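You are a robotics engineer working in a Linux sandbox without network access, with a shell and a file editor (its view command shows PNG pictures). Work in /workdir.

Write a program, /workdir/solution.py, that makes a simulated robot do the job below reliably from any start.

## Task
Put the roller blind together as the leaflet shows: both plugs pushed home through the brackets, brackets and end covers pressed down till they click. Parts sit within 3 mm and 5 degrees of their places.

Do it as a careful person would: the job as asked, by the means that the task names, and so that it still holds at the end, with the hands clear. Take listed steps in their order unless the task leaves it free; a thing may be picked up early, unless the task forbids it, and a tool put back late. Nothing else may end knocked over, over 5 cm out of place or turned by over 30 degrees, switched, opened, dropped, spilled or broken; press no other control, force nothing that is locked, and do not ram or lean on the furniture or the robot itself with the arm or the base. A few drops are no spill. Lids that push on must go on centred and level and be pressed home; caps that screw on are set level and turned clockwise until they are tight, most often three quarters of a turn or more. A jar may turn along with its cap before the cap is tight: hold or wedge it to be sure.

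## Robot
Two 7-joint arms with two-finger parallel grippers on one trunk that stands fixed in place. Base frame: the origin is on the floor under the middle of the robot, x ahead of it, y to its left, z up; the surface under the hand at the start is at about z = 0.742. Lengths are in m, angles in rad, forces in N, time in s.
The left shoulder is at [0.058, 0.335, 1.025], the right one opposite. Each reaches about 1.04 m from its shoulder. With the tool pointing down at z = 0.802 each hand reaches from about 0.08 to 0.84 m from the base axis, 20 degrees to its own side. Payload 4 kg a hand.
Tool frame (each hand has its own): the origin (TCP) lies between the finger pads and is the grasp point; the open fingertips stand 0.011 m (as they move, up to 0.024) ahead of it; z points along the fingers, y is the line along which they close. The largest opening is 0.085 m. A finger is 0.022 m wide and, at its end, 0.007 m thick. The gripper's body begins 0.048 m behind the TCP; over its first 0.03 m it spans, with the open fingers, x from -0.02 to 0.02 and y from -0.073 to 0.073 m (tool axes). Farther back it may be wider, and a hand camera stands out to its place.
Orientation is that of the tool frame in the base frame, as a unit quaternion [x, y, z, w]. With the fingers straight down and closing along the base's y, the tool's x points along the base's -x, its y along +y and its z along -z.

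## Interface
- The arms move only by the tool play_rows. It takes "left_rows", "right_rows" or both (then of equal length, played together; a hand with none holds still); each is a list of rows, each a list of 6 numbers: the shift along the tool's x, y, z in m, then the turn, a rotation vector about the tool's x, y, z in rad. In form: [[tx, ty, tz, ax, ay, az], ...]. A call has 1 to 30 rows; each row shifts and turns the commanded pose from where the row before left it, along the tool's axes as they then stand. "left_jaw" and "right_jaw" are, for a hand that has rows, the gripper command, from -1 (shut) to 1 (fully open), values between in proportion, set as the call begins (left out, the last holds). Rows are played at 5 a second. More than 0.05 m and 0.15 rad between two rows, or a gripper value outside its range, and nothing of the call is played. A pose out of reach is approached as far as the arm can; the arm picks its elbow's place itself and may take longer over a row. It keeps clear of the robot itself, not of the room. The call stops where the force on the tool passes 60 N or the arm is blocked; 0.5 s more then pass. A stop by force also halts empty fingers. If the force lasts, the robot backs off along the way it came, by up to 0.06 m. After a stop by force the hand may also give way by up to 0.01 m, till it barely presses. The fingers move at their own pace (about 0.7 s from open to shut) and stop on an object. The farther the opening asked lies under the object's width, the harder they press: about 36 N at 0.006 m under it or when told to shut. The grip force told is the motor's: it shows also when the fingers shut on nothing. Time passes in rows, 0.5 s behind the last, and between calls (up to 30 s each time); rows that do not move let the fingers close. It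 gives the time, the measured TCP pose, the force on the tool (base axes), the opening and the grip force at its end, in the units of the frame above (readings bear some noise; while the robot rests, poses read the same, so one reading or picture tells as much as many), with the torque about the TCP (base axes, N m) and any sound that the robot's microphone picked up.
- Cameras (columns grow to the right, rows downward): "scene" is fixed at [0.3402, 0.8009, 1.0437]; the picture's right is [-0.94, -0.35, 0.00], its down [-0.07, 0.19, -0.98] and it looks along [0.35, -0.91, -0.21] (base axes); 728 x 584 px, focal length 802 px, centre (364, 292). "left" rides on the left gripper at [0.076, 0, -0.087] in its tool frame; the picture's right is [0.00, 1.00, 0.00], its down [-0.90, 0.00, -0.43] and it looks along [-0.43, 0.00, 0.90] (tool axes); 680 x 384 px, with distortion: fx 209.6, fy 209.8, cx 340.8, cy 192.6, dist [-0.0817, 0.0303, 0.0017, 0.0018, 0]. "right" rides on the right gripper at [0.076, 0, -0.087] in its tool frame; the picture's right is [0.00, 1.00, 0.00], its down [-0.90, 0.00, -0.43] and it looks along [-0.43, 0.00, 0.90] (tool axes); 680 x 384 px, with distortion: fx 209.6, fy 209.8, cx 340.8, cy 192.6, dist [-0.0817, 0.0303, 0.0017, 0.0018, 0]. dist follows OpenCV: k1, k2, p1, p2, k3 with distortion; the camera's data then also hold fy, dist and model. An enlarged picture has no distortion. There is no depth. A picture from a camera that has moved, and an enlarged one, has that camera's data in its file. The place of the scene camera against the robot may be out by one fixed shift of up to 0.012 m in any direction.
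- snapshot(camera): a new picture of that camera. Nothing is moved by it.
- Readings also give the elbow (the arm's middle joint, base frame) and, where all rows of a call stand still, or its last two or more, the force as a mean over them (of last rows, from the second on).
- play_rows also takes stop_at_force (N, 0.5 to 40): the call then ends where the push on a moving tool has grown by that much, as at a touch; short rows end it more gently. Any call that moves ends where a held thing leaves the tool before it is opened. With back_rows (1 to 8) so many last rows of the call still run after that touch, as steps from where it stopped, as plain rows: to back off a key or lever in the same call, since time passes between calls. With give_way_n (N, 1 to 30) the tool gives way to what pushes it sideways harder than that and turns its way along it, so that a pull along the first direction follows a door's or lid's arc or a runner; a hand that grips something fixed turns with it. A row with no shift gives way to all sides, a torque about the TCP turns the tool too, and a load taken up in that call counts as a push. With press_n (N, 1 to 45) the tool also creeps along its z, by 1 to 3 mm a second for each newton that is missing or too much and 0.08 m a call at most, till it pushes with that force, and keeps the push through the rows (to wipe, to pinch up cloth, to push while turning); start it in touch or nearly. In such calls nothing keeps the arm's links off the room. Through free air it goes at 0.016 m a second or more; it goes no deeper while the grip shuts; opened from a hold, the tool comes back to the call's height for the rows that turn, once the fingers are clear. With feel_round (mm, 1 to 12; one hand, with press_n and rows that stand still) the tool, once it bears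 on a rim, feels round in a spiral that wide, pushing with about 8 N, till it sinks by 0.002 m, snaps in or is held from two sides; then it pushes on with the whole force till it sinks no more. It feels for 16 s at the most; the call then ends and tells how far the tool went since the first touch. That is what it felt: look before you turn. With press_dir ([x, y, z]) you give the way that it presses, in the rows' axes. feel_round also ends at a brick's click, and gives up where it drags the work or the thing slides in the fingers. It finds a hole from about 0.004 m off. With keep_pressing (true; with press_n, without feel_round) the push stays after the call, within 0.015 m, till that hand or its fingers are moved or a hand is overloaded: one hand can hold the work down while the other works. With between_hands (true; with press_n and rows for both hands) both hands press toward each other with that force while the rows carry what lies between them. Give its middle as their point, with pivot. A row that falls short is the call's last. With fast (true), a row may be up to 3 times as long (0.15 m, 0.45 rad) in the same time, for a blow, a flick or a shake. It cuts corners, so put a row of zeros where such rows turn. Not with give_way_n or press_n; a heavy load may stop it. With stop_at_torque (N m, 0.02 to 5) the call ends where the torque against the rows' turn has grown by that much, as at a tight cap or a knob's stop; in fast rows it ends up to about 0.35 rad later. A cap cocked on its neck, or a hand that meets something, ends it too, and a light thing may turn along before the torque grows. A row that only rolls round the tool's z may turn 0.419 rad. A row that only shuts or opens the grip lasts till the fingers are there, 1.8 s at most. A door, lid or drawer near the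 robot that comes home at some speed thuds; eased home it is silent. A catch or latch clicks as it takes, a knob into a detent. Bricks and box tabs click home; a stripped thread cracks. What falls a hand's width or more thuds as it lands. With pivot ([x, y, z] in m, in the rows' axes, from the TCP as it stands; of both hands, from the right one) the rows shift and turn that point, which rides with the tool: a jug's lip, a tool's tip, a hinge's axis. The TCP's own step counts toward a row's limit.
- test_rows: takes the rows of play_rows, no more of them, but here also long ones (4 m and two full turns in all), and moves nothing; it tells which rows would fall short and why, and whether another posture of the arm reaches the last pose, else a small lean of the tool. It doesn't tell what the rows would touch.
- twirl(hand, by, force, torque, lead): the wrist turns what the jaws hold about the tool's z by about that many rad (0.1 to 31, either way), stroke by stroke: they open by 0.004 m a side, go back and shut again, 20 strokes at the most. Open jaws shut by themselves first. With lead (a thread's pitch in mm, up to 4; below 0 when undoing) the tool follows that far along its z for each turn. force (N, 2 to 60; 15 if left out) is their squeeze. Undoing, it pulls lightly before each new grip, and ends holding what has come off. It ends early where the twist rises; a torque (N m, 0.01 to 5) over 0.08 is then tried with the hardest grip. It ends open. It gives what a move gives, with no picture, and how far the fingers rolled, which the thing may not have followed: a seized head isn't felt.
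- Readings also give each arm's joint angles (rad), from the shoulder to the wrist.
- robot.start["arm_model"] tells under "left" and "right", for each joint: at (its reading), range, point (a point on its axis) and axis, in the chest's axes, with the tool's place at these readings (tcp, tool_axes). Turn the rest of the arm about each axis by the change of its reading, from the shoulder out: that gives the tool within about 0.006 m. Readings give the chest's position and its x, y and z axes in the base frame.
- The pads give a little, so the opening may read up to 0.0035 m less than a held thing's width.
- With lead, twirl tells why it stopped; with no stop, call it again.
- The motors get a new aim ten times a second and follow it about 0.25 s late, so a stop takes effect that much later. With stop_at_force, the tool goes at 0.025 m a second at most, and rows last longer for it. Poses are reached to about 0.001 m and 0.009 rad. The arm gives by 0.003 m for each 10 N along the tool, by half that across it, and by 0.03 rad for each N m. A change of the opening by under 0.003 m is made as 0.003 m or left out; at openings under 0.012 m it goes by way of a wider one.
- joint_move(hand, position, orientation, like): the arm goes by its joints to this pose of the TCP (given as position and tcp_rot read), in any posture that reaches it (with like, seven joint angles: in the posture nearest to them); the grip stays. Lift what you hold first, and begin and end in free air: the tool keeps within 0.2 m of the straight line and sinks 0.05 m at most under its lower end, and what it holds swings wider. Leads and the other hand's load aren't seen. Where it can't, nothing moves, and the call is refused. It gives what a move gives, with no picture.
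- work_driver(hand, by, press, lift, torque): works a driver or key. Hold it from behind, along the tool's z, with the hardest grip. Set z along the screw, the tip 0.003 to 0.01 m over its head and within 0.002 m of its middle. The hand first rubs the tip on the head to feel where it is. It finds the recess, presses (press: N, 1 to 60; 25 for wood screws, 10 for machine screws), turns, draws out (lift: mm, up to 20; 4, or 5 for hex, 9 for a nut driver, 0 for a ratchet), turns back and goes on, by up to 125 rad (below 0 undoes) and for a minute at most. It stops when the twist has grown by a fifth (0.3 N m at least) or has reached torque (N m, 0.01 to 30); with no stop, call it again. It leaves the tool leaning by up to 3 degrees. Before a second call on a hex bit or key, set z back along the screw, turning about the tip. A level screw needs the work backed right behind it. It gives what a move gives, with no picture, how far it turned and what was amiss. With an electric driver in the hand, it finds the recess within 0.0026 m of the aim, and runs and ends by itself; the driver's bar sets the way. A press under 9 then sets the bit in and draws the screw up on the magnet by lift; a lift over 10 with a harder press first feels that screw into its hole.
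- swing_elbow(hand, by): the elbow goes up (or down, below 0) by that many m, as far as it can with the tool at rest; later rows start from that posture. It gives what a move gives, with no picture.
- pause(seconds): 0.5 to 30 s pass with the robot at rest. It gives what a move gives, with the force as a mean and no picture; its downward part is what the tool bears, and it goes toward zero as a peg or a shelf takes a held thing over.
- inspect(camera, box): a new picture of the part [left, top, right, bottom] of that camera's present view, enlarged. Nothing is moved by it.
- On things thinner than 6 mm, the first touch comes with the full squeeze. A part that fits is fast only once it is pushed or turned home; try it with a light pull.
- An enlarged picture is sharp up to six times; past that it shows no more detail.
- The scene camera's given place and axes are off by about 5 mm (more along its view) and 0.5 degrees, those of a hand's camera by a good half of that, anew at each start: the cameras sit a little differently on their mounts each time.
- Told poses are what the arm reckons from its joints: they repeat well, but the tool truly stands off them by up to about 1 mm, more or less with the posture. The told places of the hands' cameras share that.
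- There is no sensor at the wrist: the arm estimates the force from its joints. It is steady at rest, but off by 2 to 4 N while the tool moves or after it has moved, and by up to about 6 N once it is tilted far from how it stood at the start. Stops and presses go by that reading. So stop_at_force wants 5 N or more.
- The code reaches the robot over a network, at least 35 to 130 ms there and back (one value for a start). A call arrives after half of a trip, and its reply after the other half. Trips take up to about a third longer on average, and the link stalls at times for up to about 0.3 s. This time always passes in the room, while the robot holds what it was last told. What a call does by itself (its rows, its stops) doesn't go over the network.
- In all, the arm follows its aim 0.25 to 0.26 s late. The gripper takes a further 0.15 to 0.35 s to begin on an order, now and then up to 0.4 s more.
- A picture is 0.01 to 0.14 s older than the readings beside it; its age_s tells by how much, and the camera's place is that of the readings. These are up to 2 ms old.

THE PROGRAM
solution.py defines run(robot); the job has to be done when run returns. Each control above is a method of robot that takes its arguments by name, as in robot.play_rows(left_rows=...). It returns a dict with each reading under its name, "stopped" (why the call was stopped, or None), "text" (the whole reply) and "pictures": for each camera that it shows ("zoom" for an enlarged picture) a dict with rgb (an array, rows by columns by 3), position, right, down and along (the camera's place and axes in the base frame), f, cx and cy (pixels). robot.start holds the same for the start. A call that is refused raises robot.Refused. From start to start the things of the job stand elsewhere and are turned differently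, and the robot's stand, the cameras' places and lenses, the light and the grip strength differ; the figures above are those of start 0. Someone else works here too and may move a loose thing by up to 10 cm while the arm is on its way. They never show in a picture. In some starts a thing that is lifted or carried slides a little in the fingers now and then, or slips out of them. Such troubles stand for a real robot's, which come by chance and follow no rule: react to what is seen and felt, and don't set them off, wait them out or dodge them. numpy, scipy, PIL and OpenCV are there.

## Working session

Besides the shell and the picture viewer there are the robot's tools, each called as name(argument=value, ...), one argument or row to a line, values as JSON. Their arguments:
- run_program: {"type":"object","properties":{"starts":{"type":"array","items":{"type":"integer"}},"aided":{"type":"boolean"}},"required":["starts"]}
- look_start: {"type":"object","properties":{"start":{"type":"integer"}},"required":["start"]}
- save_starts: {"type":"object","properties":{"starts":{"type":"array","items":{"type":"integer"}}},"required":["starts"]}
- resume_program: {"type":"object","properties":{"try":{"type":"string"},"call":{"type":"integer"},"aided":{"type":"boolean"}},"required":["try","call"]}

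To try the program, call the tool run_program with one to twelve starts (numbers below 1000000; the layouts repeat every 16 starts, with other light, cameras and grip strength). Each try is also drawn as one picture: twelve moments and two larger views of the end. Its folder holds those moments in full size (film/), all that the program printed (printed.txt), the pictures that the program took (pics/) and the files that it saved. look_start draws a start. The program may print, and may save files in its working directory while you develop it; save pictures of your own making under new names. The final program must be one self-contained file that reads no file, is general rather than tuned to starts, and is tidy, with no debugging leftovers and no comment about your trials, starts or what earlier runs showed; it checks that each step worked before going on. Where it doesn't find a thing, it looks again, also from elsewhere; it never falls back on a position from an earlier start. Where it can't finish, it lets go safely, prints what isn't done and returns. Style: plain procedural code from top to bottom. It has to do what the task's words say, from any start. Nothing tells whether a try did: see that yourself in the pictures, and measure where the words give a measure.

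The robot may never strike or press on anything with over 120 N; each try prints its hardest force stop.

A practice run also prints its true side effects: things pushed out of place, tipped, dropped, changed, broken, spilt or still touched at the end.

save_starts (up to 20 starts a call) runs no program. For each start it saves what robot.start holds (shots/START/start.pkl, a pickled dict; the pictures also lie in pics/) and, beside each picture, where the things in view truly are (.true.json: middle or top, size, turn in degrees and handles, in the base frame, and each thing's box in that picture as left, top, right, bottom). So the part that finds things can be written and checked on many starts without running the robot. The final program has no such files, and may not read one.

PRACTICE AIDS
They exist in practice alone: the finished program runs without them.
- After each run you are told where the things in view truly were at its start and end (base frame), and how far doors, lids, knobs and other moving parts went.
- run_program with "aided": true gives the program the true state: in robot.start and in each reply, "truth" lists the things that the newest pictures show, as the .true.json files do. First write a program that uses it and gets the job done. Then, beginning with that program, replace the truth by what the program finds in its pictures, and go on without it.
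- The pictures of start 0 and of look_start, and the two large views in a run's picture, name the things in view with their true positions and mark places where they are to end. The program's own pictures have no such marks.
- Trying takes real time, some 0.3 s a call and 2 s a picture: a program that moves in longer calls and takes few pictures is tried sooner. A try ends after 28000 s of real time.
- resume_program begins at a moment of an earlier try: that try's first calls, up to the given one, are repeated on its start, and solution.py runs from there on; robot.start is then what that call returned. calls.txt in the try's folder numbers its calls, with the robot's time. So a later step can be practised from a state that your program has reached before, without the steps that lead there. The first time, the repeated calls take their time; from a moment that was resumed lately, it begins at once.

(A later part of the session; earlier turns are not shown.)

```bash
cd /workdir; sed -n 1000,1480p solution.py
```

```text
    return np.c_[places, np.full(len(places), state.table)]


def cells_near(place, distance):
    return np.linalg.norm(MAP - place[:2], axis=2) < distance


def spaced(weights, count):
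    """So many indices, each standing for the same sum of weights."""
    sums = np.cumsum(weights)
    return np.searchsorted(sums, (np.arange(count) + 0.5) / count * sums[-1])


def stride(kind):
    """How many cells of the map lie between the places at which a kind is tried."""
    return 1 if kind.radius < 0.1 else 3


def likely_places(kind, views, cells, lone=False):
    """The places among some cells of the map that have a kind's colour about them, if asked in a patch of its size."""
    every = stride(kind)
    places = on_table(MAP[::every, ::every][cells[::every, ::every]])
    likely = np.zeros(len(places), bool)
    for view in views if len(places) else []:
        mask = lone_patches(coloured(kind, view), view, kind.radius) if lone else coloured(kind, view)
        where = pixels(view, apply(inv(camera_of(view)), places + 0.02 * Z))
        likely |= in_picture(view, where, 0) & (sample(cv2.blur(mask, (int(0.09 * view.f),) * 2), where) > 0.08)
    return places[likely]


def outline_scores(way, yaws, places, views, maps):
    """How well a part's outline meets the edges and the colours in the views, at each yaw and place."""
    form = packed(way.form.rows[::1 + len(way.form.rows) // 1000 * 2], way.form.solids)
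    sums = np.zeros((4, len(yaws), len(places)))
    tiles = np.unique(np.floor((places - places.min(axis=0)) / 0.2), axis=0, return_inverse=True)[1].ravel()
    for view, planes in zip(views, maps):
        to_camera = inv(camera_of(view))
        near = in_picture(view, pixels(view, apply(to_camera, places + 0.02 * Z)),
                          -np.ptp(form.points, axis=0).max() * view.f)
        for tile in np.unique(tiles[near]):
            members = np.flatnonzero(near & (tiles == tile))
            middle = places[members].mean(axis=0)
            offsets = ((places[members] - middle) @ to_camera[:3, :3].T).astype(np.float32)
            for k, yaw in enumerate(yaws):
                edge = outline(form, resting(way, middle, yaw), view)
                direction = np.round(np.arctan2(edge.normals[:, 1], edge.normals[:, 0]) * 8 / np.pi).astype(int) % 8
                common = ndimage.uniform_filter1d(np.bincount(direction, edge.lengths, 8), 3, mode="wrap")
                weights = edge.lengths / np.sqrt(common[direction] + 1e-6)
                lines, rim = spaced(weights * np.where(edge.rim, 1, 0.4), 40), spaced(weights * edge.rim, 20)
                outward = np.c_[edge.normals[rim], np.zeros(20)] * MM
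                points = np.r_[edge.seen[lines], edge.seen[rim] - 2 * outward, edge.seen[rim] + 6 * outward,
                               edge.seen[rim]]
                plane = np.r_[direction[lines], np.repeat([8, 9, 10], 20)]
                spot = pixels(view, points[:, None].astype(np.float32) + offsets) + 1.5
                column, row = np.moveaxis(np.clip(spot, 0, np.array(planes.shape[:0:-1]) - 1).astype(int), 2, 0)
                sums[:, k, members] += [part.mean(axis=0)
                                        for part in np.split(planes[plane[:, None], row, column], [40, 60, 80])]
    edges, inside, outside = sums[:3] / (sums[3] + 0.15)
    return edges * (inside - 0.7 * outside)


def candidates(kind, ways, views, places, count):
    """For each way to rest, so many poses where a part's outline scores best: score, way and pose, best first."""
    if len(places) == 0:
        return []
    spacing, maps, found = stride(kind) * CELL, [], []
    for view in views:
        mask, slack = coloured(kind, view), np.ones((int(spacing * view.f / 0.7) * 2 + 1,) * 2)
        planes = [cv2.dilate(plane, slack)
                  for plane in (*view.directed, mask)] + [cv2.erode(mask, slack), np.ones_like(mask)]
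        maps.append(np.pad([cv2.blur(plane, (3, 3)) for plane in planes], ((0, 0), (1, 1), (1, 1))))
    for way in ways:
        yaws = np.linspace(0, way.turn, int(np.ceil(way.turn * kind.radius / (1.4 * spacing))), endpoint=False)
        scores = outline_scores(way, yaws, places, views, maps)
        for _ in range(count):
            k, j = np.unravel_index(scores.argmax(), scores.shape)
            found.append((scores[k, j], way, resting(way, places[j], yaws[k])))
            turned = np.abs(wrap((yaws - yaws[k]) * FULL / way.turn)) * way.turn / FULL
            scores[np.ix_(turned < 0.5, np.linalg.norm(places - places[j], axis=1) < 3.8 * spacing)] = 0
    return sorted(found, key=lambda candidate: -candidate[0])


def search(kind, ways, views, places, count, spread=ON_TABLE):
    """Parts that rest in some ways at some places, as fitted to the views, each with its merit."""
    found = []
    for _, way, pose in candidates(kind, ways, views, places, count)[:4 * count]:
        part = fit([body(way.form, pose, spread)], views, stride(kind) * 3.8 * MM)
        in_view = min(part.length / (4 * kind.radius), 1)
        part.merit = (part.share * in_view) ** 2 * max(colour_contrast(kind, part, views), 0) ** 0.7
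        found.append(part)
    for view in views:
        view.shift = SAME
    return found


def credit(name, place):
    """How much a find counts: more where such a part was let go, less far off or where a close look showed none."""
    near = np.exp(-np.sum((place - state.last_seen[name])[:2] ** 2) / 0.17 ** 2) if name in state.last_seen else 0
    far = np.linalg.norm(place[:2]) / 0.85 if state.rail is None else np.linalg.norm(place - state.rail[:3, 3]) / 0.45
    return (0.4 + 0.6 / (1 + far ** 8) + 1.5
            * near) * 0.3 ** sum(each == name and np.linalg.norm(place - spot) < 0.025 for each, spot in state.refuted)


def fit_along(rail, views, start):
    """The best fit of the rail from places along its length, since its slots' edges look like its ends."""
    guesses = [body(rail.form, rail.pose @ frame(by * MM * X), rail.spread) for by in range(-35, 36, 7)]
    best = max((fit([guess], views, start) for guess in guesses), key=lambda item: item.share)
    for view in views:
        view.shift = SAME
    return best


def find_rail(views):
    """The assembly's pose, with x toward the robot's right. Once seen from close by, it is sought there first."""
    way = rest(assembly(), RAIL_HEIGHT / MM, turn=HALF)
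    way.pose = way.pose @ TURNED
    kind = Record(radius=0.2, colour=GREY_OR_BLUE if ("roller", 0) in on_rail() else GREY)
    spread = np.multiply(ON_TABLE, [1, 1, 1 if state.levels else 30, 1, 1, 1])
    for cells in [cells_near(state.rail[:3, 3], 0.12), state.taken] if state.levels else [state.taken]:
        found = search(kind, [way], views, likely_places(kind, views, cells), 8, spread)
        best = max(found, key=lambda rail: rail.merit * credit("rail", rail.pose[:3, 3]), default=Record(share=0))
        if best.share > 0.55:
            return level(fit_along(best, views, 4 * MM).pose)
    raise Failed("the rail is not to be seen")


def sight_fingers(hand):
    """Shifts a camera's mount so that it sees its hand's open fingers where they are. Tells whether it found them."""
    view, pads = look(hand, tool(hand)[:3, 3], 0.036), Record(form=pads_shape(gap(hand)), pose=tool(hand))
    view.hiders = []
    for step in (4 * MM, 2 * MM):
        guesses = [body(pads.form, shifted(pads.pose, by), [0.01] * 3 + [1e-4] * 3)
                   for by in itertools.product((-step, 0, step), repeat=3)]
        pads = max((fit([guess], [view], step) for guess in guesses), key=lambda item: item.share)
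    if pads.share > 0.75:
        state.mount[hand] = state.mount[hand] @ frame((tool(hand) - pads.pose)[:3, 3] @ camera_of(view)[:3, :3])
    return pads.share > 0.75


def calibrate(hand):
    """Finds a hand camera's mount and the table's height from views of the fingers and of the rail's near end."""
    side, obstacles = SIDE[hand], known_points()
    end, flat = apply(state.rail, (-side * 0.17, 0, 0)), [0.01, 0.01, 0.01, 0.02 * DEG, 0.02 * DEG, 3 * DEG]
    park(OTHER[hand])
    travel(hand, viewpoint(hand, apply(state.rail, (-side * 0.08, 0, 0)), upright(0, 0.15), 0.33))
    sighted, views = sight_fingers(hand), [look(hand, state.rail[:3, 3], 0.14)]
    rail = fit_along(fit([body(RAIL, state.rail, flat)], views, 6 * MM), views, 3 * MM)
    if rail.share < 0.55:
        state.refuted.append(("rail", state.rail[:3, 3]))
        raise Failed("the rail is not where it seemed to be")
    for yaw, lean, toward in ((side * 2.4, 0.35, 0), (side * 1.7, 0.25, -side * 1.5), (0, 0.1, 0),
                              (-side * 1.7, 0.25, side * 1.5)):
        pose = viewpoint(hand, end, upright(yaw, lean, toward), 0.21)
        if effort(hand, pose, WIDEST, obstacles) < 3:
            travel(hand, pose)
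            sighted = sighted or sight_fingers(hand)
            views.append(look(hand, end, 0.05))
    for start in (6 * MM, 2 * MM):
        rail = fit([body(RAIL, rail.pose, flat)], views, start, (0.2 if sighted else 3) * MM)
    if rail.share < max(0.8 - 0.05 * state.surveys, 0.6):
        state.mount[hand] = SAME
        state.refuted.append(("rail", state.rail[:3, 3]))
        raise Failed("the rail is not where it was")
    state.rail, state.levels[hand] = level(rail.pose), rail.pose[2, 3] - RAIL_HEIGHT
    state.table = np.mean(list(state.levels.values()))


def wanted(name):
    """How many parts of a kind still lie loose."""
    held = state.grip is not None and state.grip.name == name
    return sum(step[0] == name and step not in on_rail() for step in STEPS) - held


def loose_parts():
    return [part for name, parts in state.found.items() for part in parts[:wanted(name)]]


def find_parts(name, views):
    """The likely parts of a kind, best first, without doubles and without those that are fitted."""
    kind, parts, kept = KINDS[name], [], []
    for lone, near in ((True, False), (False, True), (False, False)):
        if sum(part.merit > 0.36 for part in kept) >= wanted(name):
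            break
        focus = state.last_seen.get(name, centre(kept[0]) if kept else state.rail[:3, 3])
        cells = cells_near(focus, 0.15) if near else state.taken
        parts += search(kind, kind.rests, views, likely_places(kind, views, cells, lone), 4 * wanted(name))
        kept, taken = [], [centre(Record(form=KINDS[step[0]].form, pose=state.rail @ seat_of(*step)))
                           for step in on_rail()]
        for part in parts:
            part.name, part.rank = name, part.merit * credit(name, centre(part))
        for part in sorted(parts, key=lambda part: -part.rank):
            if part.rank > 0.08 and all(np.linalg.norm(centre(part) - place) > 0.025 for place in taken):
                kept.append(part)
                taken.append(centre(part))
    return kept


def survey(names):
    """Looks over the table with both hands and finds the rail and loose parts. Each survey looks from other places."""
    aside = 0.04 * np.array([np.sin(2.4 * state.surveys), np.sin(1.5 * state.surveys), 0])
    state.surveys += 1
    views = []
    if tool("left")[1, 3] < 0.25:
        park("left")
    for hand in HANDS:
        jaws(hand, WIDEST)
    for x in (0.34, 0.52, 0.70):
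        spots = {hand: np.array([x, y, state.table]) + aside for hand, y in (("right", -0.09), ("left", 0.35))}
        for hand, spot in spots.items():
            travel(hand, viewpoint(hand, spot, upright(0, 0.2), 0.36))
        views += [look(hand, spots[hand], 0.16) for hand in HANDS]
    for view in views:
        add_edge_maps(view)
    map_table(views)
    state.rail = find_rail(views)
    if len(state.levels) < 2:
        map_table(views, [Record(form=RAIL, pose=state.rail)])
        for hand in HANDS:
            if hand not in state.levels:
                calibrate(hand)
    map_table(views)
    state.found.update({name: find_parts(name, views) for name in names})
    state.borne += [apply(state.rail, (x, 0, 0))
                    for x in (-0.2, 0.2)] + [centre(part) for part in loose_parts() if part.merit > 0.45]
    map_table(views, [Record(form=assembly(), pose=state.rail)] + loose_parts())


# ---------------------------------------------------------------- taking parts up and putting them down

def easiest(hand, name, pose, held, opening, obstacles):
    """The cost and the pose of the easiest of a part's twins for a hand that holds it as held."""
    poses = [pose @ twin for twin in KINDS[name].twins]
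    costs = [effort(hand, twin @ inv(held), opening, obstacles) for twin in poses]
    return min(costs), poses[int(np.argmin(costs))]


def holds_at(name, pose, obstacles, options):
    """For each option (hand, grasp) that can hold a part at a pose: the cost and the part's twin."""
    found = {key: easiest(key[0], name, pose, inv(KINDS[name].grasps[key[1]].pose), KINDS[name].grasps[key[1]].opening,
                          obstacles)
             for key in options}
    return {key: value for key, value in found.items() if value[0] < np.inf}


def free_spots(part):
    """Bare places with room for a part, and their costs. They lie among places where the table has borne something."""
    blobs, _ = ndimage.label(~state.bare)
    distance = np.linalg.norm(MAP - centre(part)[:2], axis=2)
    own = np.isin(blobs, np.setdiff1d(blobs[distance < 0.02], blobs[distance > 0.075]))
    room = ndimage.distance_transform_edt(state.bare | own) * CELL
    hull = cv2.convexHull(np.float32(state.borne)[:, :2].copy())
    places, room, distance = (each[::5, ::5][room[::5, ::5] > KINDS[part.name].radius]
                              for each in (MAP, room, distance))
    outside = np.array([-cv2.pointPolygonTest(hull, place.tolist(), True) for place in places])
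    costs = 40 * np.maximum(0.05 - room, 0) + distance + 10 * np.maximum(outside, 0)
    return [(on_table(places)[k], costs[k]) for k in np.argsort(costs) if outside[k] < 0.03][:70]


def fitting_hands(name, end):
    return ["left" if end == LEFT_END else "right"] if "plug" in name else HANDS


def lay_options(part, end, obstacles):
    """Poses on the table, each with the cost of taking the part from there to its seat, the cheapest first."""
    name, spots = part.name, free_spots(part)
    options = [(hand, k) for hand in fitting_hands(name, end)
               for k, grasp in enumerate(KINDS[name].grasps) if grasp.seats]
    at_seat = holds_at(name, state.rail @ seat_of(name, end), obstacles, options)
    found = []
    for way in (way for way in KINDS[name].rests if way.lay):
        lays = []
        for (place, crowding), yaw in itertools.product(spots, np.arange(0, way.turn, 30 * DEG)):
            pose = resting(way, place, yaw)
            costs = [cost + at_seat[key][0] for key, (cost, _) in holds_at(name, pose, obstacles, at_seat).items()]
            if costs:
                lays.append(Record(cost=min(costs) + crowding, name=name, form=way.form, pose=pose))
        found += sorted(lays, key=lambda lay: lay.cost)[:200]
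    return sorted(found, key=lambda lay: lay.cost)


def rough_grasps(part):
    """Grips from above across a part's middle, each with a cost for how unsure it is: askew, shallow or on corners."""
    points = apply(part.pose, part.form.points)
    leans = [(0, 0)] + [(lean, toward * DEG) for lean in (0.25, 0.5) for toward in range(0, 360, 45)]
    for yaw, lean in itertools.product(range(0, 360, 10), leans):
        axes = upright(yaw * DEG, *lean)
        local = points[np.abs((points - centre(part)) @ axes[:, 0]) < 0.013] @ axes
        width = np.ptp(local[:, 1])
        touched = [local[np.abs(local[:, 1] - side) < 1.5 * MM] for side in (local[:, 1].min(), local[:, 1].max())]
        ends = np.array([each.mean(axis=0) for each in touched])
        skew, narrow = np.ptp(ends, axis=0)[::2], sum(max(0.012 - np.ptp(each[:, 0]), 0) for each in touched)
        if width < 0.07 and skew[0] < 0.012 and skew[1] < 0.5 * width:
            for depth in (0.01, 0.005, 0.001):
                pose = frame(axes @ (centre(part) @ axes[:, 0], ends[:, 1].mean(),
                                     ends[:, 2].max() + depth - fingertip(width)), axes)
                yield (Record(pose=inv(part.pose) @ pose, width=round(width, 3), opening=round(width + 0.014, 3),
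                              give=0.5 * width),
                       3 * np.linalg.norm(skew) / width + 60 * (0.01 - depth + narrow))


def ways_on(name, end, obstacles, options, lays):
    """For each option (hand, grasp): the cost of going on from that hold, right to the seat or by one of the lays."""
    direct = [key for key in options if key[0] in fitting_hands(name, end) and KINDS[name].grasps[key[1]].seats]
    at_seat = holds_at(name, state.rail @ seat_of(name, end), obstacles, direct)
    found = {key: Record(cost=at_seat.get(key, [np.inf])[0], lay=None) for key in options}
    for lay in lays:
        for key, (cost, _) in holds_at(name, lay.pose, obstacles,
                                       [key for key in found if found[key].cost > lay.cost + 1.2]).items():
            found[key] = cheapest([found[key], Record(cost=0.5 * cost + lay.cost + 1.0, lay=lay)])
    return {key: way for key, way in found.items() if way.cost < np.inf}


def cheapest(plans):
    return min(plans, key=lambda plan: plan.cost, default=Record(cost=np.inf))


def plan_from(name, pose, obstacles, ways):
    """The best plan to take a part from a pose and go on in one of some ways."""
    return cheapest(Record(cost=cost + ways[key].cost, hand=key[0], grasp=KINDS[name].grasps[key[1]],
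                           twin=inv(pose) @ twin, lay=ways[key].lay)
                    for key, (cost, twin) in holds_at(name, pose, obstacles, ways).items())


def plan_to_clear(part, obstacles, ways):
    """The best plan to carry a part, level as it lies, to where its own grasps get at it."""
    standing = shifted(part.pose, -np.r_[centre(part)[:2], apply(part.pose, part.form.points)[:, 2].min()])
    picks = []
    for (grasp, doubt), hand in itertools.product(rough_grasps(part), HANDS):
        costs = [effort(hand, part.pose @ grasp.pose, opening, obstacles) for opening in (grasp.opening, grasp.width)]
        picks.append((doubt + max(costs), hand, grasp))
    poses = [(frame(place, rot(yaw * DEG * Z)) @ standing, crowding) for place, crowding in free_spots(part)[::2]
             for yaw in (0, -60, 60, 180)]
    lays = [Record(cost=crowding + plan_from(part.name, pose, obstacles, ways).cost, name=part.name, form=part.form,
                   pose=pose)
            for pose, crowding in poses]
    return cheapest(Record(cost=2 + cost + lay.cost
                           + effort(hand, shifted(lay.pose, 0.01 * Z) @ grasp.pose, grasp.opening, obstacles),
                           hand=hand, grasp=grasp, twin=SAME, lay=lay)
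                    for cost, hand, grasp in sorted(picks, key=lambda pick: pick[0])[:10] for lay in lays)


def plan_pick(part, end):
    """Chooses hand and grasp: one that seats the part, or one that lays it down to be taken again."""
    name, obstacles = part.name, known_points(but=part)
    options = list(itertools.product(HANDS, range(len(KINDS[name].grasps))))
    best = plan_from(name, part.pose, obstacles, ways_on(name, end, obstacles, options, []))
    if best.cost > 2.2:
        ways = ways_on(name, end, obstacles, options, lay_options(part, end, obstacles))
        best = plan_from(name, part.pose, obstacles, ways)
        if best.cost > 3:
            best = cheapest([best, plan_to_clear(part, obstacles, ways)])
    if best.cost == np.inf:
        raise Failed(f"the {name} is out of reach")
    return best


def loose_hiders(but=None):
    return [(part.form.solids, part.pose, MM) for part in loose_parts() if part is not but]


def look_at_part(hand, part, margin):
    """A view of a loose part that knows what may hide it."""
    view = look(hand, centre(part), KINDS[part.name].radius + margin)
    view.hiders += [(assembly().solids, state.rail, MM)] + loose_hiders(but=part)
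    return view


def refind(part, hand, start):
    """Corrects a loose part's pose by a close look. Tells the share of its edges that were found.
    The roller may lie on its rest or lower, on the table."""
    view = look_at_part(hand, part, 0.02)
    loose = [10 * MM, 10 * MM, 0.6 * MM, DEG, DEG, 15 * DEG]
    poses = [part.pose] + [shifted(part.pose, (state.table + way.pose[2, 3] - part.pose[2, 3]) * Z)
                           for way in KINDS["roller"].rests if part.name == "roller"]
    near, far = (max((fit([body(part.form, pose, loose)], [view], reach) for pose in poses),
                     key=lambda item: item.share)
                 for reach in (start, 3 * start))
    seen = far if far.share > near.share + 0.08 else near
    if seen.share > 0.55:
        part.pose = seen.pose
    return seen.share


def buried(item, hiders):
    """Whether a body lies partly inside the table or other things, as no real part can."""
    points = apply(item.pose, item.form.points)
    inside = [np.all(apply(inv(place), points) @ normals.T < offsets - 2 * MM, axis=1) for solids, place, _ in hiders
              for normals, offsets in solids]
    return np.any([points[:, 2] < state.table - 4 * MM, *inside], axis=0).mean() > 0.15


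def examine(part, hand):
    """Looks from three sides for a part that may lean or lie on something. Tells the share of its edges found."""
    kind, place, views = KINDS[part.name], centre(part), []
    for _ in range(3):
        sights = np.reshape([unit(view.told[:3, 3] - place) for view in views], (-1, 3))
        go_to_see(hand, place, 0.22 + kind.radius,
                  lambda eye: 2 * abs(unit(eye - place)[2] - 0.85)
                  + 8 * np.sum(np.maximum(sights @ unit(eye - place) - 0.65, 0)))
        views.append(look_at_part(hand, part, 0.06))
        add_edge_maps(views[-1])
    places = likely_places(kind, views, cells_near(place, 0.03 * stride(kind)))
    lifted = np.vstack([places + lift * MM * Z for lift in (0, 6, 12)])
    found = search(kind, kind.rests, views, places, 3)
    for item in found:
        item.merit *= 1.1
    found += search(kind, kind.leanings, views, lifted, 5, LEANING)
    found = [item for item in found if item.length > 9 * kind.radius and not buried(item, views[-1].hiders)]
    seen = max(found, key=lambda item: item.merit, default=Record(merit=0))
    if seen.merit < 0.25:
        return 0
    part.form, part.pose = seen.form, seen.pose
    return seen.share


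def confirmed_part(name, end):
    """A loose part of a kind, once a slanted close look has shown it.
    One that lies in the way comes first, then the one nearest to an end of the rail."""
    def urgency(part):
        place = apply(inv(state.rail), centre(part))
        return part.rank > 0.3, abs(place[1]) < 0.06, end * place[0]

    while state.found.get(name):
        part = max(state.found[name][:wanted(name)], key=urgency)
        place = centre(part)
        hand = "left" if place[1] > 0.1 else "right"
        park(OTHER[hand])
        slant = 0.0 if name == "roller" else 0.45
        go_to_see(hand, place, 0.19 + KINDS[name].radius,
                  lambda eye: 2 * abs(unit(eye - place)[2] - 0.85)
                  + 3 * abs(abs(unit(eye - place) @ part.pose[:3, 0]) - slant))
        if refind(part, hand, 3 * MM) > 0.72 or examine(part, hand) > 0.62:
            return part
        state.refuted.append((name, place))
        state.found[name] = [other for other in state.found[name] if other is not part and other.rank > 0.3]
    raise Failed(f"no {name} is to be seen")


def close_on(hand, goal, grasp, name):
    """Lowers the open fingers to a pose and shuts them on a part. Gives the opening that they have without it.
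    The fingertips advance as they shut, so near the table they shut no farther than a firm grip needs."""
    glide(hand, shifted(goal, 0.045 * Z))
    feel(hand, goal, 0.005, (10, 13))
    state.mishaps[hand].append(goal)
    if apart(tool(hand), goal)[0] > 4 * MM:
        raise Failed(f"the fingers met something over the {name}")
    empty = 0.0 if apply(goal, hand_points(0.01))[:, 2].min() > state.table else max(grasp.width - 0.01, 0.0)
    jaws(hand, empty)
    if gap(hand) < empty + 2 * MM or not -grasp.give < gap(hand) - grasp.width < 2 * MM:
        jaws(hand, grasp.opening)
        raise Failed(f"the fingers missed the {name}")
    state.mishaps[hand].pop()
    return empty


def pick(part, plan):
    hand, grasp = plan.hand, plan.grasp
    park(OTHER[hand])
    rise(hand)
    jaws(hand, grasp.opening)
    goal = part.pose @ plan.twin @ grasp.pose
    travel(hand, shifted(goal, 0.06 * Z), goal)
    if refind(part, hand, 2 * MM) < 0.55:
        raise Failed(f"the {part.name} is not where it was")
    goal = part.pose @ plan.twin @ grasp.pose
    empty = close_on(hand, goal, grasp, part.name)
    held = inv(tool(hand)) @ part.pose @ plan.twin
    held[1, 3] -= (held @ grasp.pose)[1, 3]
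    state.grip = Record(hand=hand, name=part.name, form=KINDS[part.name].form, held=held, grasp=grasp, empty=empty,
                        taken_at=goal)
    state.found[part.name] = [other for other in state.found[part.name] if other is not part]
    state.placed = False
    glide(hand, shifted(goal, 0.02 * Z), 0.005)
    rise(hand)


def release():
    grip, state.grip = state.grip, None
    state.last_seen[grip.name] = tool(grip.hand)[:3, 3]
    jaws(grip.hand, grip.grasp.opening)
```

```bash
cd /workdir; sed -n 1480,1975p solution.py
```

```text
def lay_down(goal):
    """Lowers the tool toward a pose till the held part bears on the table, and lets go."""
    hand = state.grip.hand
    travel(hand, shifted(goal, 0.035 * Z), goal)
    for newtons in (6, 8, 11):
        if glide(hand, shifted(goal, -7 * MM * Z), 1.5 * MM, stop_at_force=newtons) and goal is not state.grip.taken_at:
            state.mishaps[hand].append(goal)
            raise Failed(f"nothing bears the {state.grip.name}")
        if tool(hand)[2, 3] < goal[2, 3] + 2 * MM:
            break
    glide(hand, shifted(tool(hand), 0.5 * MM * Z))
    release()
    rise(hand)


def fetch(part, end):
    """Ends with a part in a grasp in which it can be fitted."""
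    for _ in range(3):
        plan = plan_pick(part, end)
        pick(part, plan)
        if plan.lay is None:
            return
        held = state.grip.held
        lay_down(easiest(plan.hand, part.name, plan.lay.pose, held, plan.grasp.opening, known_points())[1] @ inv(held))
        part = plan.lay
        if refind(part, plan.hand, 3 * MM) < 0.62:
            raise Failed(f"the {part.name} did not stay where it was laid")
    raise Failed(f"the {part.name} can't be taken the right way")


def free_hands():
    """Lifts both hands off whatever they touch. A carried part is put back where it was taken."""
    for hand in sorted(HANDS, key=holds):
        if not holds(hand) and state.reading[f"{hand}_grip_force"] > 3 and gap(hand) > 2 * MM:
            jaws(hand, min(gap(hand) + 0.02, WIDEST))
        rise(hand)
    if state.grip is not None:
        park(OTHER[state.grip.hand])
        lay_down(state.grip.taken_at)


# ---------------------------------------------------------------- fitting the parts

IN_HAND = [3 * MM, 0.6 * MM, 3 * MM, DEG, 6 * DEG, DEG]
RAIL_PLAY = [4 * MM, 4 * MM, 0.8 * MM, 0.02 * DEG, 0.02 * DEG, 0.7 * DEG]
SLIDES = (0, 3, -3, 6, -6, 9, -9)
TO_AND_FRO = np.array([1, 1, -1, -1, -1, -1, 1, 1]) / 2


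def work_spot(name, end):
    """The point that has to be seen while a part goes in, in the base frame."""
    along, height = {"bracket": (SLOT, 0.02), "roller": (SLOT - 0.01, 0.04),
                     "cover": (SLOT + 0.006, 0.05)}.get(name, (SLOT + 0.02, AXIS))
    return apply(state.rail, (end * along, 0, height))


def bring_helper(end, across):
    """Brings the free hand's camera to where it sees the held part and its seat across a hand's present view."""
    grip = state.grip
    spot, holder = work_spot(grip.name, end), tool(grip.hand)
    other_sight = unit(apply(tool(across), CAMERA[:3, 3]) - spot)
    points = apply(holder @ grip.held, grip.form.points[::10])
    points = apply(inv(holder), points[np.linalg.norm(points - spot, axis=1) < 0.09])
    solids = [brick(*box) for box in hand_boxes(gap(grip.hand))]
    telling = {"bracket": (X, 0.5), "roller": (Y, 0.75), "cover": (Y, 0.8)}.get(grip.name, (Y, 0.7))

    def dislike(eye):
        sight = unit(eye - spot)
        return (4 * hidden(points, apply(inv(holder), eye), solids, 3 * MM).mean() + 2 * (sight @ other_sight) ** 2
                + 6 * max(sight @ other_sight - 0.75, 0)
                + 3 * max(telling[1] - abs(sight @ state.rail[:3, :3] @ telling[0]), 0))

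    go_to_see(OTHER[grip.hand], spot, 0.27, dislike)


def fit_with_assembly(guesses, views, start, slides, seated=False):
    """Fits a part along with the assembly: first the assembly from places about where it was, then each guess
    of the part. The guesses of a seated part go along with the assembly."""
    form = assembly()
    for view in views:
        view.hiders += loose_hiders()

    def attempt(guess, pose, reach=start):
        rail = frame((*pose[:2, 3], state.table + RAIL_HEIGHT), level(pose)[:3, :3])
        bodies = [body(guess.form, rail @ inv(state.rail) @ guess.pose if seated else guess.pose, guess.spread,
                       guess.axes),
                  body(form, rail, RAIL_PLAY)]
        fit(bodies, views, reach)
        return bodies

    best = max((attempt(guesses[0], state.rail @ frame(slide * MM * X)) for slide in slides),
               key=lambda bodies: bodies[1].share)
    if best[1].share < 0.75:
        best = max([best] + [attempt(guesses[0] if seated else best[0], best[1].pose @ frame(slide * MM * Y), 1.2 * MM)
                             for slide in SLIDES[1:5]], key=lambda bodies: bodies[1].share)
    best = max([best] + [attempt(guess, best[1].pose) for guess in guesses],
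               key=lambda bodies: bodies[0].share + bodies[1].share)
    if best[1].share < 0.55:
        raise Failed("the rail is not where it was")
    state.rail = best[1].pose
    return best[0]


def measure(end, widely):
    """Finds how the part lies in the hand and where the assembly is, from both hands' cameras.
    The hand that holds the roller can't see its ends, so the other hand looks from two places."""
    grip = state.grip
    spot, holder, helper = work_spot(grip.name, end), tool(grip.hand), OTHER[grip.hand]
    views = [look(helper, spot, 0.06) if grip.name == "roller" else look(grip.hand, spot, 0.05)]
    if grip.name == "roller":
        bring_helper(end, helper)
    views.append(look(helper, spot, 0.06))
    turns = np.array(SLIDES[:5]) * MM / KINDS[grip.name].radius
    slips = [frame(-drop * MM * holder[2, :3], rot(turn * Y)) for drop in (0, 4, 8, 12) for turn in turns]
    slips += [frame(1.5 * slide * MM * X) for slide in SLIDES[1:]]
    guesses = [body(grip.form, holder @ slip @ grip.held, IN_HAND, holder[:3, :3])
               for slip in (slips if widely else slips[:1])]
    part = fit_with_assembly(guesses, views, (2.5 if widely else 1.2) * MM, SLIDES if widely else SLIDES[:1])
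    if part.share < 0.5 or abs(gap(grip.hand) - grip.grasp.width) > grip.grasp.give:
        raise Failed(f"the {grip.name} has shifted in the fingers")
    grip.held = inv(holder) @ part.pose


def over_seat(seat, offset):
    """The tool pose that holds the part at an offset from its seat, both in the rail's frame."""
    pose = state.rail @ shifted(seat, offset)
    if "plug" in state.grip.name or state.grip.name == "roller":
        across = pose[:3, :3].T @ state.grip.level @ state.grip.held[:3, 1]
        pose = pose @ frame(axes=rot(np.arctan2(across[2], across[1]) * X))
    return pose @ inv(state.grip.held)


def approach(name, end, entry):
    """Carries the held part to where it enters, an offset from its seat. Gives the seat's twin that it aims at."""
    grip = state.grip
    cost, pose = easiest(grip.hand, name, state.rail @ seat_of(name, end), grip.held, grip.grasp.opening,
                         known_points())
    if cost == np.inf:
        raise Failed(f"the {name} can't be fitted as it is held")
    seat, grip.level = inv(state.rail) @ pose, (pose @ inv(grip.held))[:3, :3]
    clear = entry + 0.015 * unit(entry) + 0.006 * Z
    park(OTHER[grip.hand])
    travel(grip.hand, over_seat(seat, clear), pose @ inv(grip.held))
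    bring_helper(end or -SIDE[OTHER[grip.hand]], grip.hand)
    measure(end or -SIDE[OTHER[grip.hand]], True)
    return seat


def align(seat, end, entry):
    """Brings the held part exactly to where it enters."""
    grip = state.grip
    for attempt in range(4):
        goal = over_seat(seat, entry)
        glide(grip.hand, goal, 0.01)
        settle(grip.hand, goal)
        measure(end or -SIDE[OTHER[grip.hand]], attempt == 0)
        if apart(goal, over_seat(seat, entry))[0] < 0.8 * MM:
            break
    settle(grip.hand, over_seat(seat, entry))


def short_of(seat):
    """Where the held part is against its seat, in the rail's axes."""
    return (inv(state.rail) @ tool(state.grip.hand) @ state.grip.held)[:3, 3] - seat[:3, 3]


def nudge(hand, by, step=0.01, **options):
    """Moves the tool by a step given in the rail's axes."""
    return glide(hand, shifted(aim(hand), state.rail[:3, :3] @ by), step, **options)


def press(hand, direction, newtons, sway=np.zeros(3), twist=np.zeros(3), **options):
    """Presses along a direction, if asked swaying or twisting to and fro. All are given in the rail's axes."""
    to_tool = tool(hand)[:3, :3].T @ state.rail[:3, :3]
    rows = np.outer(TO_AND_FRO, np.r_[to_tool @ sway, to_tool @ twist])
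    play(hand, rows.tolist(), press_n=newtons, press_dir=(to_tool @ unit(direction)).tolist(), **options)
    state.aim[hand] = tool(hand)


def lower(seat, aside=np.zeros(3)):
    """Lowers the held part toward its seat till it bears on something. Tells how high over the seat it is."""
    hand = state.grip.hand
    feel(hand, aim(hand) @ inv(tool(hand)) @ over_seat(seat, aside), 1.2 * MM)
    return short_of(seat)[2]


def clips(steps):
    return [step for step in steps if step[0] in ("bracket", "cover")]


def clicked():
    """Whether one more clip has clicked than those fitted before."""
    return state.clicks > len(clips(state.fitted))


def press_till_click(hand, forces):
    """Presses the held clip down harder and harder till it has clicked."""
    for newtons in forces:
        if not clicked():
            press(hand, -Z, newtons)
    press(hand, -Z, 2)


def easiest_pose(hand, poses, opening):
    """The easiest of some tool poses given in the rail's frame."""
    obstacles = known_points()
    return min((state.rail @ pose for pose in poses), key=lambda pose: effort(hand, pose, opening, obstacles))


def press_down(name, end):
    """Presses on the top of a clip with the shut fingertips, swaying a little, till it clicks.
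    The arm gives outward under load, so the push is aimed a little toward its shoulder."""
    hand = "right" if end == RIGHT_END else "left"
    top = apply(seat_of(name, end), (KINDS[name].form.points[:, 2].max() + 0.02) * Z)
    rise(hand)
    park(OTHER[hand])
    jaws(hand, 0)
    goal = easiest_pose(hand, [frame(top, upright(yaw, lean, HALF / 2)) @ frame(-fingertip(0) * Z)
                               for yaw in (0, HALF) for lean in (0, 0.2)], 0.0)
    travel(hand, goal)
    earlier, way = state.clicks, 0.35 * unit((SHOULDERS[hand] - goal[:3, 3]) * [1, 1, 0]) @ state.rail[:3, :3] - Z
    feel(hand, shifted(goal, -0.022 * Z), 1.2 * MM)
    for newtons in (16, 24, 32, 42):
        if state.clicks <= earlier:
            press(hand, way, newtons, sway=MM * Y)
    press(hand, way, 2)
    nudge(hand, 0.05 * Z)


def press_popped(end):
    """Presses down again what was heard to pop out, first at the end last worked on."""
    fitted = clips(on_rail())
    for each in (end or LEFT_END) * np.array([1, -1, 1, -1]):
        for step in [step for step in fitted if step[1] == each][-1:]:
            if state.clicks < len(fitted):
                press_down(*step)
    if state.clicks < len(fitted):
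        print("A clip has not been heard to click")
    state.clicks = len(fitted)


def find_at_seat(name, end):
    """Looks from two places for a part at its seat. Gives it with its shift, in the rail's axes, and its turn."""
    seat, views = seat_of(name, end), []
    hand = "right" if end == RIGHT_END else "left"
    spot = apply(state.rail, (-SIDE[hand] * SLOT, 0, AXIS))
    rise(hand)
    park(OTHER[hand])
    jaws(hand, WIDEST)
    sides = unit(np.array([(0.15 * SIDE[hand], -0.8, 0.6), (-0.35 * SIDE[hand], 0.35, 0.85)]))
    for side in sides @ rot(0.3 * np.sin(2 * state.surveys - 2) * Z):
        go_to_see(hand, spot, 0.22, lambda eye: 6 - 6 * unit(eye - spot) @ state.rail[:3, :3] @ side)
        views.append(look(hand, spot, 0.055))
    outward, most = way_out(name, end)
    guesses = [body(KINDS[name].form, state.rail @ shifted(seat, by * outward), [3 * MM] * 3 + [3 * DEG] * 3)
               for by in np.arange(0, most, 4 * MM)]
    part = fit_with_assembly(guesses, views, 2.5 * MM, SLIDES, seated=True)
    if part.share < 0.55:
        state.placed = False
        raise Failed(f"the {name} is not to be seen at its place")
    part.name, part.shift, part.turn = name, (inv(state.rail) @ part.pose
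                                              - seat)[:3, 3], apart(part.pose, state.rail @ seat)[1]
    return part


def leave_placed(height):
    hand = state.grip.hand
    release()
    state.placed = True
    nudge(hand, height * Z)


def place_bracket(end):
    hand, entry = state.grip.hand, 0.012 * Z
    seat = approach("bracket", end, entry)
    for _ in range(3):
        align(seat, end, entry)
        lower(seat)
        press_till_click(hand, (10, 16, 24) if short_of(seat)[2] < 3 * MM else (10, 16))
        if clicked() or short_of(seat)[2] < 3 * MM:
            return leave_placed(0.06)
        nudge(hand, 1.3 * entry - short_of(seat))
    raise Failed("the bracket doesn't go into its slot")


def place_roller(end):
    hand, entry = state.grip.hand, 0.042 * Z
    seat = approach("roller", end, entry)
    for _ in range(3):
        align(seat, end, entry)
        if lower(seat) < 3 * MM:
            return leave_placed(0.08)
        nudge(hand, 1.1 * entry - short_of(seat), 0.004)
    raise Failed("the roller doesn't go between the brackets")


def over_roller(hand, end):
    """Brings the open hand over the fitted roller's middle, leaning toward an end. Gives the pose in which it grips."""
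    middle, grasp = seat_of("roller", 0) @ (SAME if end == LEFT_END else TURNED), KINDS["roller"].grasps[0]
    goal = easiest_pose(hand, [middle @ roll @ frame(axes=rot(lean * DEG * Y)) @ grasp.pose for roll in ROLLS
                               for lean in (20, 35)], grasp.opening)
    rise(hand)
    jaws(hand, grasp.opening)
    travel(hand, shifted(goal, 0.05 * Z), goal)
    return goal


def drive_plug(hand, end, to_go, twist):
    """Pushes a gripped plug in against the other hand, which holds the roller, and lets go of both.
    The plug sits tight, so it is twisted to and fro. The push eases toward home to spare the bracket."""
    other, start = OTHER[hand], tool(hand)

    def span():
        return end * (tool(hand) - tool(other))[:3, 3] @ state.rail[:3, 0]

    at_home, left, newtons = span() - to_go, [np.inf] * 3 + [to_go], 6 + min(to_go / (6 * MM), 5)
    pivot = apply(inv(start) @ state.rail, (end * (SLOT + to_go), 0, AXIS)) * [1, 0, 1]
    for _ in range(60):
        press(hand, -end * X, newtons, twist=twist, pivot=pivot.tolist())
        left.append(span() - at_home)
        there = left[-1] < -3 * MM or left[-1] < 1.5 * MM and left[-3] - left[-1] < 0.8 * MM
        if there or newtons > 20 and left[-4] - left[-1] < 0.5 * MM:
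            break
        lag = 1 - (left[-2] - left[-1]) / np.clip(left[-1] / 3, 1.5 * MM, 8 * MM)
        newtons = float(np.clip(newtons + np.clip(3 * lag, -3, 1.5), 4, 21))
    for _ in range(2):
        press(hand, -end * X, 1)
    state.rail = state.rail @ frame(((tool(hand) - start)[:3, 3] @ state.rail[:3, 0]
                                     + end * (to_go - max(span() - at_home, 0))) * X)
    state.grip, state.placed = None, True
    jaws(other, KINDS["roller"].grasps[0].opening)
    jaws(hand, KINDS["idle plug"].grasps[0].opening)
    nudge(hand, end * 4 * MM * X)
    nudge(hand, 0.06 * Z)


def place_plug(end):
    hand, name = state.grip.hand, state.grip.name
    entry = end * (state.grip.form.points[:, 0].max() + 3 * MM) * X
    seat = approach(name, end, entry)
    align(seat, end, entry)
    backing = over_roller(OTHER[hand], end)
    nudge(hand, -end * 6 * MM * X, 1.2 * MM, stop_at_force=6)
    try:
        close_on(OTHER[hand], backing, KINDS["roller"].grasps[0], "roller")
    except Failed:
        nudge(hand, end * 0.015 * X)
        raise
    nudge(OTHER[hand], (AXIS + 0.5 * MM - seat_of("roller", 0)[2, 3]) * Z)
    drive_plug(hand, end, end * short_of(seat)[0], 11 * DEG * X)


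def place_cover(end):
    """The lips under the cover's top may catch on the bracket or on the plug's head; then it is shifted a little."""
    hand, entry = state.grip.hand, 0.05 * Z - end * 0.5 * MM * X
    seat = approach("cover", end, entry)
    for _ in range(3):
        align(seat, end, entry)
        for attempt, inward in enumerate((0.5, 1.5, -0.7, 2.5)):
            aside = -end * inward * MM * X
            if attempt > 0:
                settle(hand, over_seat(seat, aside + 9 * MM * Z))
            if lower(seat, aside) > 7 * MM:
                break
            press_till_click(hand, (12, 20, 28))
            if clicked() or short_of(seat)[2] < 1.8 * MM:
                return leave_placed(0.07)
        nudge(hand, (0.055 - short_of(seat)[2]) * Z, 0.004)
    raise Failed("the cover doesn't go over the bracket")


def secure_clip(name, end):
    """Sees that a bracket or a cover sits down and has clicked. One that sits askew is taken off and set again."""
    for attempt in range(4):
        part = find_at_seat(name, end)
        down = clicked() or attempt > 1 and part.shift[2] < 0.5 * MM
        if down and np.linalg.norm(part.shift) < 1.8 * MM and part.turn < 3.5 * DEG:
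            return
        if np.linalg.norm(part.shift) < 2.8 * MM:
            press_down(name, end)
        else:
            fetch(part, end)
            PLACE[name](end)
    raise Failed(f"the {name} doesn't click home")


def secure_roller(name, end):
    """Sees that the roller lies down between the brackets; if not, takes it up and sets it again."""
    for _ in range(3):
        part = find_at_seat(name, end)
        seen, meant = (apply(pose, -SLOT * X) for pose in (part.pose, state.rail @ seat_of(name, end)))
        if np.linalg.norm(seen - meant) < 3 * MM:
            return
        fetch(part, end)
        place_roller(end)
    raise Failed("the roller doesn't lie down between the brackets")


def secure_plug(name, end):
    """Sees that a plug's head lies against the bracket; if not, grips it again and pushes."""
    hand, grasps = fitting_hands(name, end)[0], KINDS[name].grasps
    for attempt in range(4):
        to_go = end * find_at_seat(name, end).shift[0]
        if to_go < 0.7 * MM:
            return
        plug = shifted(seat_of(name, end), end * to_go * X)
        goal = easiest_pose(hand, [plug @ roll @ grasp.pose for roll in ROLLS for grasp in grasps[:2]],
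                            grasps[0].opening)
        jaws(hand, grasps[0].opening)
        travel(hand, shifted(goal, 0.05 * Z), goal)
        close_on(OTHER[hand], over_roller(OTHER[hand], end), KINDS["roller"].grasps[0], "roller")
        close_on(hand, goal, grasps[0], name)
        drive_plug(hand, end, to_go, 3 * DEG * Z if attempt % 2 else 11 * DEG * X)
    raise Failed(f"the {name} doesn't go home")


PLACE = {"bracket": place_bracket, "roller": place_roller, "spring plug": place_plug, "idle plug": place_plug,
         "cover": place_cover}
SECURE = {"bracket": secure_clip, "roller": secure_roller, "spring plug": secure_plug, "idle plug": secure_plug,
          "cover": secure_clip}
ATTEMPTS = 12


def do_step(name, end):
    """Fetches, places and secures a part. After a mishap it looks the table over again and tries anew."""
    for attempt in range(ATTEMPTS):
        try:
            free_hands()
            if attempt > 0 or state.rail is None:
                survey([name] if state.found else KINDS)
            if not state.placed:
                part = confirmed_part(name, end)
                state.placed = in_its_seat(centre(part))
            if not state.placed:
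                fetch(part, end)
                PLACE[name](end)
            SECURE[name](name, end)
            press_popped(end)
            state.fitted.append((name, end))
            state.placed = False
            state.last_seen.pop(name, None)
            return True
        except (*TROUBLES, state.robot.Refused) as trouble:
            print(f"Trying again: {trouble}")
    return False


def withdraw(poses):
    """Empties the hands and brings them to poses clear of the work."""
    for attempt in range(3):
        try:
            free_hands()
            for hand in sorted(HANDS, key=lambda hand: SIDE[hand] * tool(hand)[1, 3]):
                travel(hand, home(hand) if attempt > 0 else poses[hand])
            return
        except (*TROUBLES, state.robot.Refused) as trouble:
            print(f"While withdrawing: {trouble}")


def begin(robot):
    vars(state).update(
        robot=robot,
        reading=robot.start,                     # the newest reply that has readings
        lens=robot.start["pictures"],            # each camera's data
        mount={hand: SAME for hand in HANDS},    # corrections to the hand cameras' told poses
        table=NOMINAL_TABLE,                     # the table's height
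        levels={},                               # the same, as each calibrated camera finds it
        table_colour={},                         # as each camera sees it
        bare=None,                               # cells of the map that are clear
        taken=None,                              # cells on which something may lie
        heights=np.zeros(MAP.shape[:2]),         # how high things may stand on each cell
        borne=[],                                # places where the table has borne something
        surveys=0,                               # how often the table has been looked over
        rail=None,                               # the rail's pose
        found={},                                # the loose parts of each kind, likeliest first
        refuted=[],                              # finds that a close look has not borne out
        last_seen={},                            # where a part of each kind left the fingers
        mishaps={hand: [] for hand in HANDS},    # tool poses at which something went wrong
        grip=None,                               # what is held, and how
        fitted=[],                               # the steps that are done
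        placed=False,                            # whether the present step's part is at its seat
        clicks=0,                                # how many clips have been heard to go home
    )
    state.aim = {hand: tool(hand) for hand in HANDS}


def run(robot):
    begin(robot)
    start = dict(state.aim)
    for step in STEPS:
        if not do_step(*step):
            print("Not fitted:", ", ".join(name for name, _ in STEPS[len(state.fitted):]))
            break
    withdraw(start)
```

```bash
cd /workdir; ls runs/049_start109/pics | sed -n 1,110p | tr '\n' ' '; cat dev/mont.py
```

```text
000_left.json 000_left.png 000_right.json 000_right.png 000_scene.json 000_scene.png 005_zoom.json 005_zoom.png 006_zoom.json 006_zoom.png 010_zoom.json 010_zoom.png 011_zoom.json 011_zoom.png 014_zoom.json 014_zoom.png 015_zoom.json 015_zoom.png 019_zoom.json 019_zoom.png 020_zoom.json 020_zoom.png 024_zoom.json 024_zoom.png 027_zoom.json 027_zoom.png 031_zoom.json 031_zoom.png 036_zoom.json 036_zoom.png 041_zoom.json 041_zoom.png 042_zoom.json 042_zoom.png 046_zoom.json 046_zoom.png 050_zoom.json 050_zoom.png 054_zoom.json 054_zoom.png 059_zoom.json 059_zoom.png 065_zoom.json 065_zoom.png 069_zoom.json 069_zoom.png 081_zoom.json 081_zoom.png 082_zoom.json 082_zoom.png 089_zoom.json 089_zoom.png 090_zoom.json 090_zoom.png 111_zoom.json 111_zoom.png 115_zoom.json 115_zoom.png 117_zoom.json 117_zoom.png 121_zoom.json 121_zoom.png 134_zoom.json 134_zoom.png 135_zoom.json 135_zoom.png 141_zoom.json 141_zoom.png 142_zoom.json 142_zoom.png 160_zoom.json 160_zoom.png 162_zoom.json 162_zoom.png 164_zoom.json 164_zoom.png 168_zoom.json 168_zoom.png 183_zoom.json 183_zoom.png 184_zoom.json 184_zoom.png 187_zoom.json 187_zoom.png 188_zoom.json 188_zoom.png 191_zoom.json 191_zoom.png 192_zoom.json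 192_zoom.png 196_zoom.json 196_zoom.png 201_zoom.json 201_zoom.png 212_zoom.json 212_zoom.png 214_zoom.json 214_zoom.png 221_zoom.json 221_zoom.png 223_zoom.json 223_zoom.png 239_zoom.json 239_zoom.png 242_zoom.json 242_zoom.png 244_zoom.json 244_zoom.png 248_zoom.json 248_zoom.png import sys, glob, cv2, numpy as np
def mont(files, out, cols=2, rot=False, scale=1.0):
    ims=[cv2.imread(f) if isinstance(f,str) else f for f in files]
    if rot: ims=[i[::-1,::-1] for i in ims]
    if scale!=1: ims=[cv2.resize(i,None,fx=scale,fy=scale,interpolation=cv2.INTER_AREA if scale<1 else cv2.INTER_CUBIC) for i in ims]
    h=max(i.shape[0] for i in ims); w=max(i.shape[1] for i in ims)
    rows=(len(ims)+cols-1)//cols
    M=np.zeros((rows*h,cols*w,3),np.uint8)
    for k,i in enumerate(ims):
        M[k//cols*h:k//cols*h+i.shape[0],k%cols*w:k%cols*w+i.shape[1]]=i
    cv2.imwrite(out,M)
if __name__=='__main__':
    a=sys.argv[1:]
    rot='-r' in a
    if rot: a.remove('-r')
    sc=1.0
    if '-s' in a:
        i=a.index('-s'); sc=float(a[i+1]); del a[i:i+2]
    mont(a[2:],a[0],int(a[1]),rot,sc)
```

```bash
cd /workdir; P=runs/049_start109/pics; python3 dev/mont.py /tmp/m.png 2 $P/010_zoom.png $P/187_zoom.png $P/164_zoom.png $P/168_zoom.png $P/011_zoom.png $P/188_zoom.png
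```

```text
(no output)
```

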